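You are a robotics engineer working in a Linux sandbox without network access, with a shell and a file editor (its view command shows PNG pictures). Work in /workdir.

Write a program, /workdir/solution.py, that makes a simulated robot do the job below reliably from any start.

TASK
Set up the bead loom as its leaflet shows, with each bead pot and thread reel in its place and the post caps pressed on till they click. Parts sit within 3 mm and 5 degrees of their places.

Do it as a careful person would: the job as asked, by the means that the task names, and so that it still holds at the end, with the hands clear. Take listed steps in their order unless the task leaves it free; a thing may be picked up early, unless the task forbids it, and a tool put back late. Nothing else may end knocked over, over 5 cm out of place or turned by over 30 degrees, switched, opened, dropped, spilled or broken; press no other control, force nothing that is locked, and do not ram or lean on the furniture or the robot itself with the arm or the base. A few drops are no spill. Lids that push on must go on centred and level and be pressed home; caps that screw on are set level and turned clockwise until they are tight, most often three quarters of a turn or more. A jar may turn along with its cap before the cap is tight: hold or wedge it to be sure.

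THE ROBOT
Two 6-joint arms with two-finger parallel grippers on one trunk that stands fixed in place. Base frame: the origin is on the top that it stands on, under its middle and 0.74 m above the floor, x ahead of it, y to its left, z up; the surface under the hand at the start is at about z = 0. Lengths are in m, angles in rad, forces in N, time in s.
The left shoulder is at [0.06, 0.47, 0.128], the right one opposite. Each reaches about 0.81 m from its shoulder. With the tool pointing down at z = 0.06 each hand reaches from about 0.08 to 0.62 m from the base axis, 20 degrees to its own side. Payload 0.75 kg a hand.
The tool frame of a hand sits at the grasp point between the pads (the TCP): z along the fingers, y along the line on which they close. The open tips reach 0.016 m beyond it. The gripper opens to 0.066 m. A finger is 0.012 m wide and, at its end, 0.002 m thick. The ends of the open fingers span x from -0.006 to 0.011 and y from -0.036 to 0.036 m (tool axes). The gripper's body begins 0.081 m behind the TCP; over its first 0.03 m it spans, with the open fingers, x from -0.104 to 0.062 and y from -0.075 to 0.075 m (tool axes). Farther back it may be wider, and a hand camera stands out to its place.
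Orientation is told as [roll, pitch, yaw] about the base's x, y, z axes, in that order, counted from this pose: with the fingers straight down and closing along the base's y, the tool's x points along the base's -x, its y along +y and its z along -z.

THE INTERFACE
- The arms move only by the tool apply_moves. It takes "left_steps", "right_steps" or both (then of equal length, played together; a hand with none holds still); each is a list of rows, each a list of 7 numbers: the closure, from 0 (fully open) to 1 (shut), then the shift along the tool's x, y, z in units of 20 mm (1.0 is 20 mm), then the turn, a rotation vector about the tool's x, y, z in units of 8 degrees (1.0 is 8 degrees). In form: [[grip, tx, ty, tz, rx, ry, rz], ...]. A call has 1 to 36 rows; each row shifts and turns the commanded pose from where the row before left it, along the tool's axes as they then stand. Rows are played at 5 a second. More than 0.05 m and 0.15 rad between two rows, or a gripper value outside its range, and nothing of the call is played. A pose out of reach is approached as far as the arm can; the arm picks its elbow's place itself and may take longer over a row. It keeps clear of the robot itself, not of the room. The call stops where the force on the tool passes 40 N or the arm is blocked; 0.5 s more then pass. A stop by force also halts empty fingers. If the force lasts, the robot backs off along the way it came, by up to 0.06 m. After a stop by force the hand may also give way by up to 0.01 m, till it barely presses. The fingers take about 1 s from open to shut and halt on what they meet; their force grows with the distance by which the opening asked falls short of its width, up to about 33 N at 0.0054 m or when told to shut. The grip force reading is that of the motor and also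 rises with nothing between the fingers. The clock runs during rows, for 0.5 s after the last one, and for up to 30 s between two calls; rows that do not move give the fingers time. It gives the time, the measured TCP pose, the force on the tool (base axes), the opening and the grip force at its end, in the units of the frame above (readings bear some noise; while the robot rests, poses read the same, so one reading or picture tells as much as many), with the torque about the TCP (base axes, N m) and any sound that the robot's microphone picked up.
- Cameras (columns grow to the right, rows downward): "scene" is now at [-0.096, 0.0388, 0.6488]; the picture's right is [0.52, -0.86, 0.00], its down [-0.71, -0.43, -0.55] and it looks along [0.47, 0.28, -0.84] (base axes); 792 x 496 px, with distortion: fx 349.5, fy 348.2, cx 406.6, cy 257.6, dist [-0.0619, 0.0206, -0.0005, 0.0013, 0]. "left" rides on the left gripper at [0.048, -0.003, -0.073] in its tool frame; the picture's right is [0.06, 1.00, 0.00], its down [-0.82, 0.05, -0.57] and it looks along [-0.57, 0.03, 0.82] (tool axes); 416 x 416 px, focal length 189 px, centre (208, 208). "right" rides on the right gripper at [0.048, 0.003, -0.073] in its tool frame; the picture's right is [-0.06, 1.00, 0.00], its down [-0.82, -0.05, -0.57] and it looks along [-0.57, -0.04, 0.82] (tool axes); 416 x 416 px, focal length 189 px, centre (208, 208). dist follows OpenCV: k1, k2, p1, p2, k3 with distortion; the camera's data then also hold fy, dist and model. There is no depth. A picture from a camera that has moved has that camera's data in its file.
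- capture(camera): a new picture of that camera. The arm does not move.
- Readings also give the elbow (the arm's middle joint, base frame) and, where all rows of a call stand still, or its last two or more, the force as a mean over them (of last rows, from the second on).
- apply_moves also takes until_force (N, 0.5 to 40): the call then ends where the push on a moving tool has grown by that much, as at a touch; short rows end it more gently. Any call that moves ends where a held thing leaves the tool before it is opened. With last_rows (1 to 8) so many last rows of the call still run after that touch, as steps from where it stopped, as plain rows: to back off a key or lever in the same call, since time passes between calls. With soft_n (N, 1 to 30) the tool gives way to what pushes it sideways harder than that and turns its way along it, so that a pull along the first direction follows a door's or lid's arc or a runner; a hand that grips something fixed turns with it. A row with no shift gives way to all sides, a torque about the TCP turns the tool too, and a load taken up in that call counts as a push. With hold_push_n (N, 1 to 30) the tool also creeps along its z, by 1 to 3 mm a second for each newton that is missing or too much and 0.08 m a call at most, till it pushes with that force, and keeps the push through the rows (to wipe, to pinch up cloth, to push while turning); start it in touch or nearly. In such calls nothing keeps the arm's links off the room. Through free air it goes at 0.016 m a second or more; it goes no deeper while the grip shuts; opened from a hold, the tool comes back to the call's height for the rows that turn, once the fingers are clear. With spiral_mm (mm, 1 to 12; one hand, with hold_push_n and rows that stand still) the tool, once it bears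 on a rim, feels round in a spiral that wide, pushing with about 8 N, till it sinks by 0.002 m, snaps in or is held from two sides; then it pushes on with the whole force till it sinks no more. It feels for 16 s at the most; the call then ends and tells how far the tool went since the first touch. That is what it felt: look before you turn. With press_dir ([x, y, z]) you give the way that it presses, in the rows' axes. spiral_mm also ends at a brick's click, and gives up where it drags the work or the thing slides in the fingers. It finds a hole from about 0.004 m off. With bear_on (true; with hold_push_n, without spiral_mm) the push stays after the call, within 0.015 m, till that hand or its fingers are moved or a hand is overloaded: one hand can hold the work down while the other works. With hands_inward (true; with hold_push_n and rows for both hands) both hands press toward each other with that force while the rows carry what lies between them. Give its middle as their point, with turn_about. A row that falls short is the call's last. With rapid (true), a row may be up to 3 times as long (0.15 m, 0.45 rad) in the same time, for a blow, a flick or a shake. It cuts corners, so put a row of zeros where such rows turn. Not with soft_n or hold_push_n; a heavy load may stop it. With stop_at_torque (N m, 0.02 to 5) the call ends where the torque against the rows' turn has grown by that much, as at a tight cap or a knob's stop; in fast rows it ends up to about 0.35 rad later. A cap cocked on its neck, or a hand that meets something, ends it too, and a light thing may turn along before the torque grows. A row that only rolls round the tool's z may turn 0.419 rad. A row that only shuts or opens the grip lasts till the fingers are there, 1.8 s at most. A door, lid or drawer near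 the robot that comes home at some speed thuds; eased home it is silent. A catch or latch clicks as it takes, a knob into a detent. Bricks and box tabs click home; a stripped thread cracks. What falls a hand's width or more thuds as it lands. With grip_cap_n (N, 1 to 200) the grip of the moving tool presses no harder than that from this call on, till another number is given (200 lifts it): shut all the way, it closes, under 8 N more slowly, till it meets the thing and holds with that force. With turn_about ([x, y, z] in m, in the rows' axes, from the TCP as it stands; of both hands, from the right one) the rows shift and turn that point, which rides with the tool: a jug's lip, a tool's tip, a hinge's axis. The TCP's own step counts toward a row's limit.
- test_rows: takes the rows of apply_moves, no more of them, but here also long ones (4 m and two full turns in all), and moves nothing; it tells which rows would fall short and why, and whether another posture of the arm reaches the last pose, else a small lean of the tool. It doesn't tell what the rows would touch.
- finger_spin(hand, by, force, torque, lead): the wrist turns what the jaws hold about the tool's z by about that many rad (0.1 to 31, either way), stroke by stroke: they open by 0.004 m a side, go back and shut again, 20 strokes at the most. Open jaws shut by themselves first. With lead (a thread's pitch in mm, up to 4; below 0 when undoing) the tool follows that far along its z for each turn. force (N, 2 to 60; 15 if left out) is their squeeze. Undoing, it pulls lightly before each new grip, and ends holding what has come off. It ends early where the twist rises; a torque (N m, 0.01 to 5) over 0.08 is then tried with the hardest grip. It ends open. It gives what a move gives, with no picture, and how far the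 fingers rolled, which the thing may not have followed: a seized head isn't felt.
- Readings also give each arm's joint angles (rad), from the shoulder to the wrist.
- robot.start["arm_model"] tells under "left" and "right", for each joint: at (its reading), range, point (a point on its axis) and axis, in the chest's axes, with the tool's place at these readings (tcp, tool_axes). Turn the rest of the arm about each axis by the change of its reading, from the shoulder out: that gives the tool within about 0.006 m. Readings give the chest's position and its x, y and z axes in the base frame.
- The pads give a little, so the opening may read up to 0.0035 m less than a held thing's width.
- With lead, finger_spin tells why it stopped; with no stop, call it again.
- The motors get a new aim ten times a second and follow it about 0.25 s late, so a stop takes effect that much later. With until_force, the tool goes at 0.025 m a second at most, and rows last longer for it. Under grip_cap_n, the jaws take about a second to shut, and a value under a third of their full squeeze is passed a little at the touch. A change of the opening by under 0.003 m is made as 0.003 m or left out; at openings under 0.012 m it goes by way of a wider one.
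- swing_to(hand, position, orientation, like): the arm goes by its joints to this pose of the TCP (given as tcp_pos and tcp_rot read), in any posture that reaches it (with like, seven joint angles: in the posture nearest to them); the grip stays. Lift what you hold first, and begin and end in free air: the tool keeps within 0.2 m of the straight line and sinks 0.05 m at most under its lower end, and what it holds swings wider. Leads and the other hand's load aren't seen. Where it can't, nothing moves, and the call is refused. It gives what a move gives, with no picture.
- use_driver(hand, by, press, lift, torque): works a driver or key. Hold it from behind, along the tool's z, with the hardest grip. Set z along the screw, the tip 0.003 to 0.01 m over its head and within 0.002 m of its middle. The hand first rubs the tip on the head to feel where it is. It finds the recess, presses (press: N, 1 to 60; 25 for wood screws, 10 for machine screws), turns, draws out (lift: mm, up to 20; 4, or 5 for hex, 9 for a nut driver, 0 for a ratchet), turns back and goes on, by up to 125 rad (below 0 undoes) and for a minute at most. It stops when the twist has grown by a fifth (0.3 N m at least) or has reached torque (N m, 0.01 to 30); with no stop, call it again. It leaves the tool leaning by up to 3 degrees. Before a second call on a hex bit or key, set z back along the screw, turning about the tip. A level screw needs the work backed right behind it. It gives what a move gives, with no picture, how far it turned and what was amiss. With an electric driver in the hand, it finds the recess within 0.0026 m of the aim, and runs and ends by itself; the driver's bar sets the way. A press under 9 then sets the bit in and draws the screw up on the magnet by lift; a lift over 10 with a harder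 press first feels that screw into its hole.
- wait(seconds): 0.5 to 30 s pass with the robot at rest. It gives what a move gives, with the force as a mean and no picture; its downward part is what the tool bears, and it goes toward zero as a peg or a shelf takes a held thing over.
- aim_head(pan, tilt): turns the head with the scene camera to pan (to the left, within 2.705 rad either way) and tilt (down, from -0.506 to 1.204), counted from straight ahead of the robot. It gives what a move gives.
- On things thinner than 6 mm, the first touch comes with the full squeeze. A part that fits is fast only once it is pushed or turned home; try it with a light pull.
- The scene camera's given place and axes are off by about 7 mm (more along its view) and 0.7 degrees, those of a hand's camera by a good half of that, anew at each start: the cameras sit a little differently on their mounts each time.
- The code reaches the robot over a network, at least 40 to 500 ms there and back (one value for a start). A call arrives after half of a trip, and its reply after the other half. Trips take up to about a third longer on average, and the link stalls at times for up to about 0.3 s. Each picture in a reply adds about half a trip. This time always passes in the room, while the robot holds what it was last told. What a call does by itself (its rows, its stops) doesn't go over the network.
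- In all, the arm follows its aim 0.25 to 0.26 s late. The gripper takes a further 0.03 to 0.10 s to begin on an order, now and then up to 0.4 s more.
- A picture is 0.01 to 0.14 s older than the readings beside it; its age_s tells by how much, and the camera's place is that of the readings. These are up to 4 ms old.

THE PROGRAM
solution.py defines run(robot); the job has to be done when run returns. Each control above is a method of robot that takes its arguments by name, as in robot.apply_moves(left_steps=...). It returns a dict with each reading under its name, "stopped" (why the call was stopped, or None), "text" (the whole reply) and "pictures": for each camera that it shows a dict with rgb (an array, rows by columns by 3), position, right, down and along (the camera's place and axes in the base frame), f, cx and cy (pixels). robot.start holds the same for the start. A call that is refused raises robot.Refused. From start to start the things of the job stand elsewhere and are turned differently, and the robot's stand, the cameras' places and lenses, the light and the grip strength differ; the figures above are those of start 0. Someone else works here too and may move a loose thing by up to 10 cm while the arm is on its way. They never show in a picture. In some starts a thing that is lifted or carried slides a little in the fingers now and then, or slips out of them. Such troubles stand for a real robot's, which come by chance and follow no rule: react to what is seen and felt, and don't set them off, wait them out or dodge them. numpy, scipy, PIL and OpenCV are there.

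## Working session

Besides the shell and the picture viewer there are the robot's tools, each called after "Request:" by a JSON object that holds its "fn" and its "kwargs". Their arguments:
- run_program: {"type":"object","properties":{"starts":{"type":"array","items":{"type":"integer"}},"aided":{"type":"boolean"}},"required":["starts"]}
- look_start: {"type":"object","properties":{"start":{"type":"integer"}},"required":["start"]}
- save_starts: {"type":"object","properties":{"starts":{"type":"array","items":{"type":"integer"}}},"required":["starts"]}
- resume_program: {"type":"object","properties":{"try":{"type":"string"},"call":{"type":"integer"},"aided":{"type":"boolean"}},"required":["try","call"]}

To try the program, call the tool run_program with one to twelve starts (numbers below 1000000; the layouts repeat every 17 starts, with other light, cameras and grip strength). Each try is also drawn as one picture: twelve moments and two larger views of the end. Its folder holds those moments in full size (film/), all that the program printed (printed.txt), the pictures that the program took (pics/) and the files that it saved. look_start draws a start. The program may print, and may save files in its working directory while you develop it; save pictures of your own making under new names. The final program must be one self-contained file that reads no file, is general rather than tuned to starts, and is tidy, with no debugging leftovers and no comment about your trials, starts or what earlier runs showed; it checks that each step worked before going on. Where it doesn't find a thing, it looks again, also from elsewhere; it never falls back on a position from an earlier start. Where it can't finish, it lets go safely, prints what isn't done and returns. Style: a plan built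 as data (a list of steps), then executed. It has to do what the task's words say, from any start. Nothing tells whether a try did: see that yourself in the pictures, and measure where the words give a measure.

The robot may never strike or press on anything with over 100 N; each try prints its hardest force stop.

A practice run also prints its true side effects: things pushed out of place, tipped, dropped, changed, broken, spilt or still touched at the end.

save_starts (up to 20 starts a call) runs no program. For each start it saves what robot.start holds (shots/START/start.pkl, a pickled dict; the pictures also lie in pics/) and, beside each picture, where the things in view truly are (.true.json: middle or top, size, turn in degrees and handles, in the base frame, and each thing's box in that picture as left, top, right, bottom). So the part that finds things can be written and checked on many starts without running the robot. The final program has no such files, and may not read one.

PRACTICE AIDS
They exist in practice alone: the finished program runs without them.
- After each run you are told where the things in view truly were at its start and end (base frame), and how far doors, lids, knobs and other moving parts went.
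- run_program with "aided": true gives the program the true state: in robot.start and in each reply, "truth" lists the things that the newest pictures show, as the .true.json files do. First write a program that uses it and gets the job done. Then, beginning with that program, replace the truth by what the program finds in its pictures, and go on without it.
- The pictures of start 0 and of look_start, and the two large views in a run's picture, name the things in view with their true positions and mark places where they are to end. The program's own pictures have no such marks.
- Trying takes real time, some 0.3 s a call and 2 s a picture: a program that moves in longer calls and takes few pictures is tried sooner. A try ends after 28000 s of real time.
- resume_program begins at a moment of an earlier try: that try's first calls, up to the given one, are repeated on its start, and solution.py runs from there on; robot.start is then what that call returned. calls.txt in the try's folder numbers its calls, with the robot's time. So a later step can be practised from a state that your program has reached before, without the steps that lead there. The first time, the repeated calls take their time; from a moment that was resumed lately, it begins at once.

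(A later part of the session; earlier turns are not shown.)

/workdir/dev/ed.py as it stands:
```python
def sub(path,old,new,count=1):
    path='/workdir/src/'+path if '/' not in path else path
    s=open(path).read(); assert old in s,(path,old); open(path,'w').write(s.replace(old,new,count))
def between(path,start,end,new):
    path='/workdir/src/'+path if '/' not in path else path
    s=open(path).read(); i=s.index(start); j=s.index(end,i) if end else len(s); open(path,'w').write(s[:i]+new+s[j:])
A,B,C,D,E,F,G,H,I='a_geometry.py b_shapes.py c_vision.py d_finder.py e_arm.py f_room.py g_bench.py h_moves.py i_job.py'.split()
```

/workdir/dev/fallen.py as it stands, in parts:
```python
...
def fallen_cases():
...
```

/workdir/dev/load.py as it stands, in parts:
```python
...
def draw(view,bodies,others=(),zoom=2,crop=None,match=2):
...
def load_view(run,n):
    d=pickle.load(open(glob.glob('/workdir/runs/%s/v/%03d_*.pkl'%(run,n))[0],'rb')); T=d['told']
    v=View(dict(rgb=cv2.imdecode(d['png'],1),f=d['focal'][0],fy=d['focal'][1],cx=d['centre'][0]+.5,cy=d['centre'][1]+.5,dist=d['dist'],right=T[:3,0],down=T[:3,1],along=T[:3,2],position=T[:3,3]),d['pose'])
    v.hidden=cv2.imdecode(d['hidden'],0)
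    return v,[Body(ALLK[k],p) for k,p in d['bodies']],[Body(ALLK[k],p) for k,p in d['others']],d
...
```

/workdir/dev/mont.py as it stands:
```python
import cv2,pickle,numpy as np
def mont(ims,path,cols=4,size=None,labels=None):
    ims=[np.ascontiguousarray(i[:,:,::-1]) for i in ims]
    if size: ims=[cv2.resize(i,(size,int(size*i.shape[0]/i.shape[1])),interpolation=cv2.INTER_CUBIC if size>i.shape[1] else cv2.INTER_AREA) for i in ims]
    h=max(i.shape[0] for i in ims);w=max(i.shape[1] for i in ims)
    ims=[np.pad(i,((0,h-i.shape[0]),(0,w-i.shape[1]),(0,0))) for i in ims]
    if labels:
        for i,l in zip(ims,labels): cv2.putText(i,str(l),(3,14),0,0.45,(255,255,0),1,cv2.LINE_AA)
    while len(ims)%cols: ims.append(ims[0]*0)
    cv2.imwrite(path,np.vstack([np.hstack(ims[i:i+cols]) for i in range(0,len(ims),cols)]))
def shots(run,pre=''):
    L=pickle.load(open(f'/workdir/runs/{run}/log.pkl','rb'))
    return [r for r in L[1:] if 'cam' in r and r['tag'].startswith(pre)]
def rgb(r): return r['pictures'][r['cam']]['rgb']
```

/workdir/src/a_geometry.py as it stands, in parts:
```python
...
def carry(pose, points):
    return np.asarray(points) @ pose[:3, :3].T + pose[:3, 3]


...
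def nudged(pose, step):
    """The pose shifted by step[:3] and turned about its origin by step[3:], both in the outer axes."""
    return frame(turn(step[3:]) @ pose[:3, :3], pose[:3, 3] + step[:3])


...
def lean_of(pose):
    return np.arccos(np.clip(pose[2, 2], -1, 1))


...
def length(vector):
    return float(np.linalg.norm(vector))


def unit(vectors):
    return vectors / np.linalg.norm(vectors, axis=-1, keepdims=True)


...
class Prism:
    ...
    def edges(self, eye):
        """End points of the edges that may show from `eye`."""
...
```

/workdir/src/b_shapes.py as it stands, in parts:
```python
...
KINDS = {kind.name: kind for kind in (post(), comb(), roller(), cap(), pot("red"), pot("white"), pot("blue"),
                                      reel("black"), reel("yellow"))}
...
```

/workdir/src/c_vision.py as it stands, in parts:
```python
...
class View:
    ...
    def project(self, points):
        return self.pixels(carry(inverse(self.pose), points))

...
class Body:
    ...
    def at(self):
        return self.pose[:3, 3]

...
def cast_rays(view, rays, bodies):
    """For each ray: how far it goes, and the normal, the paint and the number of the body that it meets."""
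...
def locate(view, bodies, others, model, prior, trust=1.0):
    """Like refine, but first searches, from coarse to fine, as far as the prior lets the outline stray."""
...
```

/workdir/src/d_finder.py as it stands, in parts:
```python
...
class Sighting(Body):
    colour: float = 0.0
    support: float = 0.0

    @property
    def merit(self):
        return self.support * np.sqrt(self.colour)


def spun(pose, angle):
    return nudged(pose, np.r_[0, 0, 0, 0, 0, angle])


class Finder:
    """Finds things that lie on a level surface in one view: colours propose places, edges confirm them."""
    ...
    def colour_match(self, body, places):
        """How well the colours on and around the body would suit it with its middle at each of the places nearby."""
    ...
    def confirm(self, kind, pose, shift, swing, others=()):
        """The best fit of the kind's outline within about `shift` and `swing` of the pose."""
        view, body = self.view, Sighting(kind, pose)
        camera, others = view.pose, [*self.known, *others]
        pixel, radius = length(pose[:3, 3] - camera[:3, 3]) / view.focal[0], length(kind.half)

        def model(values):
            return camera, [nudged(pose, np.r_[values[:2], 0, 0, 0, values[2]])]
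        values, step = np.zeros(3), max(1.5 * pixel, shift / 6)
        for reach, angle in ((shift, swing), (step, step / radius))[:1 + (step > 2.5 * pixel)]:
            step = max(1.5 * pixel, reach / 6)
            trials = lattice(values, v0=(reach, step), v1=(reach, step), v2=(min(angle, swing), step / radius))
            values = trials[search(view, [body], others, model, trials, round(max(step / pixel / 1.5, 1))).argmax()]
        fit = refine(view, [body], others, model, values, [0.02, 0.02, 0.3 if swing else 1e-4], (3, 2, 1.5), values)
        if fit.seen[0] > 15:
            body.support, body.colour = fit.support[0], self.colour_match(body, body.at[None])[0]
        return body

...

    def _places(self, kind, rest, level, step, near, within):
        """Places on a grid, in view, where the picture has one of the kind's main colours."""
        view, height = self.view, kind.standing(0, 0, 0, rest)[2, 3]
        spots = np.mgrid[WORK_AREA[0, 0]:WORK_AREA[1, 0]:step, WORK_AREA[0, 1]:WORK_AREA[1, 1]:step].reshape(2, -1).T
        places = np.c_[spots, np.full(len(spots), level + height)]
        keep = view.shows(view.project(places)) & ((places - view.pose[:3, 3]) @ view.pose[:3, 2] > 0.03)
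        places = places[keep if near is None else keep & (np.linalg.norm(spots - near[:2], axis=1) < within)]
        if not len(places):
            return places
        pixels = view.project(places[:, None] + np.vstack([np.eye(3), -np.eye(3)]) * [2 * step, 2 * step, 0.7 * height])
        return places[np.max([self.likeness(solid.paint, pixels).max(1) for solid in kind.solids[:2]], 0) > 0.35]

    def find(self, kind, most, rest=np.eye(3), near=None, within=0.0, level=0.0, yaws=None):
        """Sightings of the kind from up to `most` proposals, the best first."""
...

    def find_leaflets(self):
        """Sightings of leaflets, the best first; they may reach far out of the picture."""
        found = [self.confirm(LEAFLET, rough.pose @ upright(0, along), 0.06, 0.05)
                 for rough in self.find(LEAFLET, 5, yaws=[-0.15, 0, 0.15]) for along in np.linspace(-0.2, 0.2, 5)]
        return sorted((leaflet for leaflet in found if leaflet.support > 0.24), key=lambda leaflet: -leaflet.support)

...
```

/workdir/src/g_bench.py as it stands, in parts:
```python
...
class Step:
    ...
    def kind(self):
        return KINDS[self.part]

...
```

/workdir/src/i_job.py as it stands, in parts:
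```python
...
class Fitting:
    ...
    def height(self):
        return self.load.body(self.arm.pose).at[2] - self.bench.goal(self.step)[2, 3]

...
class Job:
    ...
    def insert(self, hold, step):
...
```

```bash
cd /workdir && cp -r src /tmp/src_021 && python3 - <<'E'
import sys; sys.path.insert(0,'dev')
from ed import *
sub(D,'''    colour: float = 0.0
    support: float = 0.0

    @property
    def merit(self):
        return self.support * np.sqrt(self.colour)
''','''    colour: float = 0.0
    support: float = 0.0
    seen: float = 0.0

    @property
    def merit(self):
        return self.support * np.sqrt(self.colour)

    @property
    def evidence(self):
        """Among sightings of one thing, it is greatest for the pose that explains the most edges."""
        return (self.support - 0.45) * self.seen * self.colour
''')
between(D,'''        if fit.seen[0] > 15:''','''    def _places(''','''        return self._rate(body, fit, 15)

    def settle(self, sighting, tilt=1e-4):
        """Fits a sighting again with its height free too, which takes up the error in the camera's height."""
        camera, pose = self.view.pose, sighting.pose
        spreads = [0.003, 0.003, 0.004, tilt, tilt, 1e-4 if sighting.kind.round and abs(pose[2, 2]) > 0.9 else 0.06]
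        return self._rate(sighting, locate(self.view, [sighting], self.known, lambda values: (camera, [nudged(pose, values)]), spreads, 0.3), 25)

    def _rate(self, sighting, fit, least):
        """Sets a sighting's scores; colours count only as far as known things leave it in sight."""
        inside = carry(sighting.pose, np.mgrid[-0.7:0.7:3j, -0.9:0.9:7j, -0.7:0.7:3j].reshape(3, -1).T * sighting.kind.half)
        rays = unit(inside - self.view.pose[:3, 3])
        alone, among = ((cast_rays(self.view, rays, [sighting, *others])[3] == 0).sum() for others in ([], self.known))
        sighting.support, sighting.seen = fit.support[0] * (fit.seen[0] > least), fit.seen[0]
        sighting.colour = self.colour_match(sighting, sighting.at[None])[0] * min(2 * among / max(alone, 1), 1)
        return sighting

''')
sub(D,'''    def find_leaflets(self):''','''    def find_fallen(self, kind, near, within):
        """Sightings of the kind any way up, on the table or on the loom; they may lean."""
        flat = [sighting for rest in kind.rests for level in (0, 0.022) for sighting in self.find(kind, 3, rest, near, within, level)]
        return [self.settle(Sighting(kind, sighting.pose), tilt) for sighting in flat if sighting.merit > 0.2 for tilt in (1e-4, 0.15)]

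    def find_leaflets(self):''')
E
cat > dev/t36.py <<'E'
# fallen finder on run 020
import sys,time; sys.path.insert(0,'dev')
from load import *; from fallen import *
tags=sys.argv[1].split(','); only=[int(x) for x in sys.argv[2:]]
out={}
for i,c in enumerate(fallen_cases()):
    if only and i not in only: continue
    for tag in tags:
        if not c.get(tag): continue
        v,b,o,d=load_view(c['run'],c[tag]); k=KINDS[c['kind']]; t0=time.time()
        f=Finder(v,b+o); at=np.array(c['at'])
        S=f.find_fallen(k,np.array(c['start']) if tag=='fhead' else at,0.4 if tag=='fhead' else 0.05)
        out[i,tag]=[(s.pose,s.support,s.seen,s.colour) for s in S]
        print(i,tag,len(S),'%.1fs'%(time.time()-t0),flush=True,end='; ')
pickle.dump(out,open('tmp/fall_%s.pkl'%tags[0],'wb'))
E
(python3 dev/t36.py fhead > tmp/o1 2>&1 &  python3 dev/t36.py fhand,fnear > tmp/o2 2>&1; wait); cat tmp/o1; echo; tail -c 600 tmp/o2
```

```text
0 fhead 48 3.2s; 1 fhead 48 3.1s; 2 fhead 40 3.2s; 3 fhead 44 3.3s; 4 fhead 48 2.9s; 5 fhead 36 1.8s; 6 fhead 10 1.3s; 7 fhead 6 0.9s; 8 fhead 48 2.9s; 9 fhead 48 2.8s; 10 fhead 48 3.1s; 11 fhead 48 3.0s; 12 fhead 36 6.6s; 13 fhead 48 2.5s; 14 fhead 48 2.4s; 15 fhead 10 0.8s; 16 fhead 8 1.8s; 17 fhead 48 2.5s; 18 fhead 48 3.1s; 19 fhead 34 1.7s; 20 fhead 46 3.0s; 21 fhead 14 1.2s; 22 fhead 4 0.9s; 23 fhead 6 0.8s; 24 fhead 48 6.9s; 25 fhead 46 2.6s; 26 fhead 38 5.6s; 27 fhead 48 2.7s; 28 fhead 48 2.9s; 29 fhead 30 5.9s; 30 fhead 44 2.7s; 31 fhead 40 6.4s; 32 fhead 44 2.2s; 33 fhead 34 1.3s; 34 fhead 46 2.0s; 35 fhead 12 0.7s; 36 fhead 48 2.6s; 37 fhead 48 2.3s; 38 fhead 46 2.3s; 39 fhead 34 5.6s; 40 fhead 12 1.1s; 41 fhead 46 2.1s; 42 fhead 42 5.7s; 43 fhead 48 2.6s; 44 fhead 12 1.1s; 
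d 44 1.4s; 28 fnear 26 1.9s; 29 fhand 14 1.6s; 29 fnear 6 1.3s; 30 fhand 26 1.9s; 30 fnear 22 2.3s; 31 fhand 20 2.5s; 31 fnear 24 3.6s; 32 fhand 40 1.7s; 32 fnear 38 2.4s; 33 fhand 18 0.9s; 33 fnear 32 1.5s; 34 fhand 12 0.6s; 34 fnear 12 1.3s; 35 fhand 4 0.3s; 35 fnear 4 0.4s; 36 fhand 44 1.6s; 36 fnear 36 1.6s; 37 fhand 42 1.4s; 37 fnear 42 2.2s; 38 fhand 44 1.9s; 38 fnear 36 1.9s; 39 fhand 24 2.4s; 39 fnear 22 3.3s; 40 fhand 14 0.7s; 40 fnear 10 0.8s; 41 fhand 42 1.6s; 41 fnear 44 2.2s; 42 fhand 20 2.1s; 42 fnear 12 2.4s; 43 fhand 14 0.9s; 43 fnear 12 1.1s; 44 fhand 8 0.5s; 44 fnear 8 0.6s; 
```

```bash
cd /workdir && cat > dev/t37.py <<'E'
import sys; sys.path.insert(0,'dev')
from load import *; from fallen import *
R={**pickle.load(open('tmp/fall_fhead.pkl','rb')),**pickle.load(open('tmp/fall_fhand.pkl','rb'))}
C=fallen_cases()
T={}
for i,c in enumerate(C):
    d=load_view(c['run'],c['fhead'])[3]; T[i]=np.array(min(d['truth'],key=lambda t:length(np.array(t['centre'])-c['at']))['centre'])
def ok(i,pose):
    c=C[i]; k=KINDS[c['kind']]; tilt=np.degrees(lean_of(pose)); t=c['tilt']
    if k.shape=='reel': tilt=min(tilt,180-tilt); t=min(t,180-t)
    if k.shape=='roller': tilt=t
    return length(pose[:3,3]-T[i])<0.011, abs(tilt-t)<15
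scores={'merit':lambda s,n,c:s*c**.5,'ev':lambda s,n,c:(s-.45)*n*c,'ev.5':lambda s,n,c:(s-.45)*n*c**.5,'ev55':lambda s,n,c:(s-.55)*n*c**.5,'evs':lambda s,n,c:(s-.45)*n**.5*c**.5,'evs2':lambda s,n,c:(s-.3)*n**.5*c**.5,'s2':lambda s,n,c:s*s*n**.5*c**.5,'s3':lambda s,n,c:s**3*n**.7*c**.5}
if __name__=='__main__':
  for name,f in scores.items():
    for pen in (1,0.9,0.8):
        row=[]
        for tag in ('fhead','fhand','fnear'):
            good=[];pos=0
            for i in range(len(C)):
                S=R.get((i,tag))
                if not S: continue
                def sc(j):
                    p=S[j][0]; lvl=abs(p[2,3]-Body(KINDS[C[i]['kind']],p).rise)>0.008
                    return f(*S[j][1:])*(pen if j%2 else 1)*(pen if lvl else 1)*(1 if p[2,2]>0.7 else pen**.5)
                j=max(range(len(S)),key=sc); a,b=ok(i,S[j][0]); pos+=a
                if not(a and b): good.append(i)
            row.append('%s pos %d bad %s'%(tag,pos,len(good) if tag=='fhead' else good))
        print(name,pen,*row)
E
python3 dev/t37.py
```

```text
merit 1 fhead pos 20 bad 27 fhand pos 37 bad [5, 9, 14, 15, 20, 30, 33, 36, 39] fnear pos 36 bad [2, 5, 9, 14, 15, 18, 20, 30, 33, 39, 41]
merit 0.9 fhead pos 21 bad 27 fhand pos 37 bad [2, 5, 9, 14, 15, 28, 30, 33, 36, 39] fnear pos 35 bad [2, 5, 9, 12, 14, 15, 20, 30, 33, 36, 39, 41]
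merit 0.8 fhead pos 21 bad 27 fhand pos 36 bad [2, 5, 6, 9, 12, 14, 15, 24, 28, 30, 33, 36, 39] fnear pos 34 bad [2, 5, 9, 12, 14, 15, 20, 30, 33, 36, 37, 39, 41]
ev 1 fhead pos 24 bad 23 fhand pos 38 bad [1, 5, 14, 15, 20, 30, 33, 39] fnear pos 38 bad [5, 14, 15, 18, 20, 30, 39, 41]
ev 0.9 fhead pos 26 bad 22 fhand pos 38 bad [5, 14, 15, 20, 30, 33, 39] fnear pos 38 bad [5, 14, 15, 18, 20, 30, 39, 41]
ev 0.8 fhead pos 27 bad 22 fhand pos 38 bad [5, 14, 15, 20, 30, 33, 39] fnear pos 38 bad [5, 14, 15, 18, 20, 30, 39, 41]
ev.5 1 fhead pos 20 bad 27 fhand pos 37 bad [1, 5, 14, 15, 18, 20, 30, 32, 33, 39] fnear pos 39 bad [5, 15, 18, 20, 30, 39, 41]
ev.5 0.9 fhead pos 26 bad 22 fhand pos 38 bad [5, 14, 15, 20, 30, 33, 39] fnear pos 38 bad [5, 14, 15, 18, 20, 30, 39, 41]
ev.5 0.8 fhead pos 27 bad 22 fhand pos 38 bad [5, 14, 15, 20, 30, 33, 39] fnear pos 38 bad [5, 14, 15, 18, 20, 30, 39, 41]
ev55 1 fhead pos 21 bad 27 fhand pos 37 bad [5, 14, 15, 18, 20, 30, 32, 33, 39] fnear pos 37 bad [5, 14, 15, 18, 20, 30, 33, 39, 41]
ev55 0.9 fhead pos 25 bad 23 fhand pos 37 bad [5, 14, 15, 20, 30, 32, 33, 39] fnear pos 37 bad [5, 14, 15, 18, 20, 30, 33, 39, 41]
ev55 0.8 fhead pos 27 bad 22 fhand pos 38 bad [5, 14, 15, 20, 30, 33, 36, 39] fnear pos 37 bad [5, 14, 15, 18, 20, 30, 33, 39, 41]
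evs 1 fhead pos 22 bad 26 fhand pos 37 bad [5, 14, 15, 20, 30, 32, 33, 36, 39] fnear pos 37 bad [5, 14, 15, 18, 20, 30, 33, 39, 41]
evs 0.9 fhead pos 26 bad 23 fhand pos 38 bad [5, 9, 14, 15, 20, 30, 33, 36, 39] fnear pos 37 bad [5, 14, 15, 18, 20, 30, 33, 39, 41]
evs 0.8 fhead pos 27 bad 22 fhand pos 38 bad [5, 9, 14, 15, 20, 30, 33, 36, 39] fnear pos 37 bad [5, 9, 14, 15, 18, 20, 30, 33, 39, 41]
evs2 1 fhead pos 23 bad 25 fhand pos 37 bad [5, 14, 15, 20, 30, 32, 33, 39] fnear pos 38 bad [5, 14, 15, 18, 20, 30, 39, 41]
evs2 0.9 fhead pos 26 bad 23 fhand pos 38 bad [5, 14, 15, 20, 30, 33, 36, 39] fnear pos 38 bad [5, 14, 15, 18, 20, 30, 39, 41]
evs2 0.8 fhead pos 26 bad 23 fhand pos 39 bad [5, 9, 14, 15, 30, 33, 36, 39] fnear pos 37 bad [5, 9, 14, 15, 18, 20, 30, 33, 39, 41]
s2 1 fhead pos 22 bad 26 fhand pos 37 bad [5, 14, 15, 20, 30, 32, 33, 36, 39] fnear pos 38 bad [5, 14, 15, 18, 20, 30, 39, 41]
s2 0.9 fhead pos 26 bad 23 fhand pos 38 bad [5, 9, 14, 15, 20, 30, 33, 36, 39] fnear pos 38 bad [5, 14, 15, 18, 20, 30, 39, 41]
s2 0.8 fhead pos 27 bad 22 fhand pos 39 bad [5, 6, 9, 14, 15, 30, 33, 36, 39] fnear pos 38 bad [5, 9, 14, 15, 18, 20, 30, 39, 41]
s3 1 fhead pos 21 bad 27 fhand pos 37 bad [5, 9, 14, 15, 18, 20, 30, 32, 33, 36, 39] fnear pos 38 bad [5, 14, 15, 18, 20, 30, 39, 41]
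s3 0.9 fhead pos 27 bad 22 fhand pos 37 bad [5, 9, 14, 15, 20, 30, 32, 33, 36, 39] fnear pos 38 bad [5, 14, 15, 18, 20, 30, 39, 41]
s3 0.8 fhead pos 27 bad 22 fhand pos 38 bad [5, 9, 14, 15, 20, 30, 33, 36, 39] fnear pos 38 bad [5, 9, 14, 15, 18, 20, 30, 39, 41]
```

```bash
cd /workdir && cat > dev/t38.py <<'E'
import sys; sys.path.insert(0,'dev')
from t37 import *
from mont import mont
f=scores['ev']; pen=0.85; ims=[];lab=[]
for a in sys.argv[1:]:
    i,tag=a.split(':'); i=int(i); S=R[i,tag]; k=KINDS[C[i]['kind']]
    def sc(j):
        p=S[j][0]; lvl=abs(p[2,3]-Body(k,p).rise)>0.008
        return f(*S[j][1:])*(pen if j%2 else 1)*(pen if lvl else 1)*(1 if p[2,2]>0.7 else pen**.5)
    j=max(range(len(S)),key=sc); v,b,o,d=load_view(C[i]['run'],C[i][tag])
    im=draw(v,[Body(k,S[j][0])],b+o,3); p=v.project(T[i])*3
    cv2.circle(im,tuple(np.int32(p).tolist()),4,(255,255,0),-1)
    ims.append(cv2.getRectSubPix(np.ascontiguousarray(im),(330,330),tuple(map(float,p)))); lab.append('%s t%d>%d s%.2f c%.2f'%(a,C[i]['tilt'],np.degrees(lean_of(S[j][0])),S[j][1],S[j][3]))
    good=[(round(sc(j),1),round(S[j][1],2),round(S[j][2]),round(S[j][3],2)) for j in range(len(S)) if all(ok(i,S[j][0]))]
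    print(a,'win',round(sc(j),1),np.round(S[j][1:],2),'err',np.round(1000*(S[j][0][:3,3]-T[i])),'right',sorted(good)[-1:])
mont(ims,'tmp/a.png',5,330,lab)
E
python3 dev/t38.py 5:fhand 5:fnear 14:fhand 14:fnear 15:fnear 18:fnear 20:fhand 20:fnear 30:fhand 30:fnear 33:fhand 39:fhand 39:fnear 41:fnear 36:fhand
```

```text
5:fhand win 40.6 [  0.82 112.98   0.99] err [5. 3. 1.] right [(np.float64(16.3), np.float64(0.78), 66, np.float64(0.95))]
5:fnear win 27.0 [  0.73 127.47   0.9 ] err [5. 3. 1.] right [(np.float64(3.6), np.float64(0.5), 90, np.float64(0.92))]
14:fhand win 58.5 [  0.96 169.38   0.68] err [-54. -39.  19.] right [(np.float64(39.7), np.float64(0.96), 186, np.float64(0.46))]
14:fnear win 54.9 [  0.98 179.25   0.58] err [-54. -39.  19.] right [(np.float64(45.7), np.float64(0.88), 247, np.float64(0.46))]
15:fnear win 20.7 [  0.77 108.44   0.64] err [ 24. -53.  -5.] right []
18:fnear win 11.1 [  0.66 105.37   0.56] err [-4.  4.  7.] right [(np.float64(8.8), np.float64(0.62), 94, np.float64(0.57))]
20:fhand win 18.3 [  0.69 231.05   0.49] err [-5.  1. 22.] right [(np.float64(15.4), np.float64(0.6), 212, np.float64(0.53))]
20:fnear win 2.2 [  0.47 237.7    0.46] err [ 0. 18. 21.] right [(np.float64(-2.7), np.float64(0.41), 232, np.float64(0.41))]
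30:fhand win 4.0 [  0.54 146.03   0.38] err [ 4. 24. 20.] right []
30:fnear win 5.4 [  0.53 213.41   0.39] err [22. -3. -0.] right []
33:fhand win 8.0 [ 0.78 37.23  0.7 ] err [  7. -12. -19.] right [(np.float64(5.3), np.float64(0.59), 72, np.float64(0.66))]
39:fhand win 16.2 [  0.7  105.     0.66] err [  5. -29. -36.] right []
39:fnear win 7.8 [  0.58 127.5    0.49] err [  7. -36. -36.] right []
41:fnear win 14.7 [  0.85 126.75   0.29] err [ 45. -21.   0.] right [(np.float64(-2.3), np.float64(0.43), 202, np.float64(0.5))]
36:fhand win 33.8 [  0.88 120.86   0.7 ] err [-2. -1. -0.] right [(np.float64(33.8), np.float64(0.88), 121, np.float64(0.7))]
```

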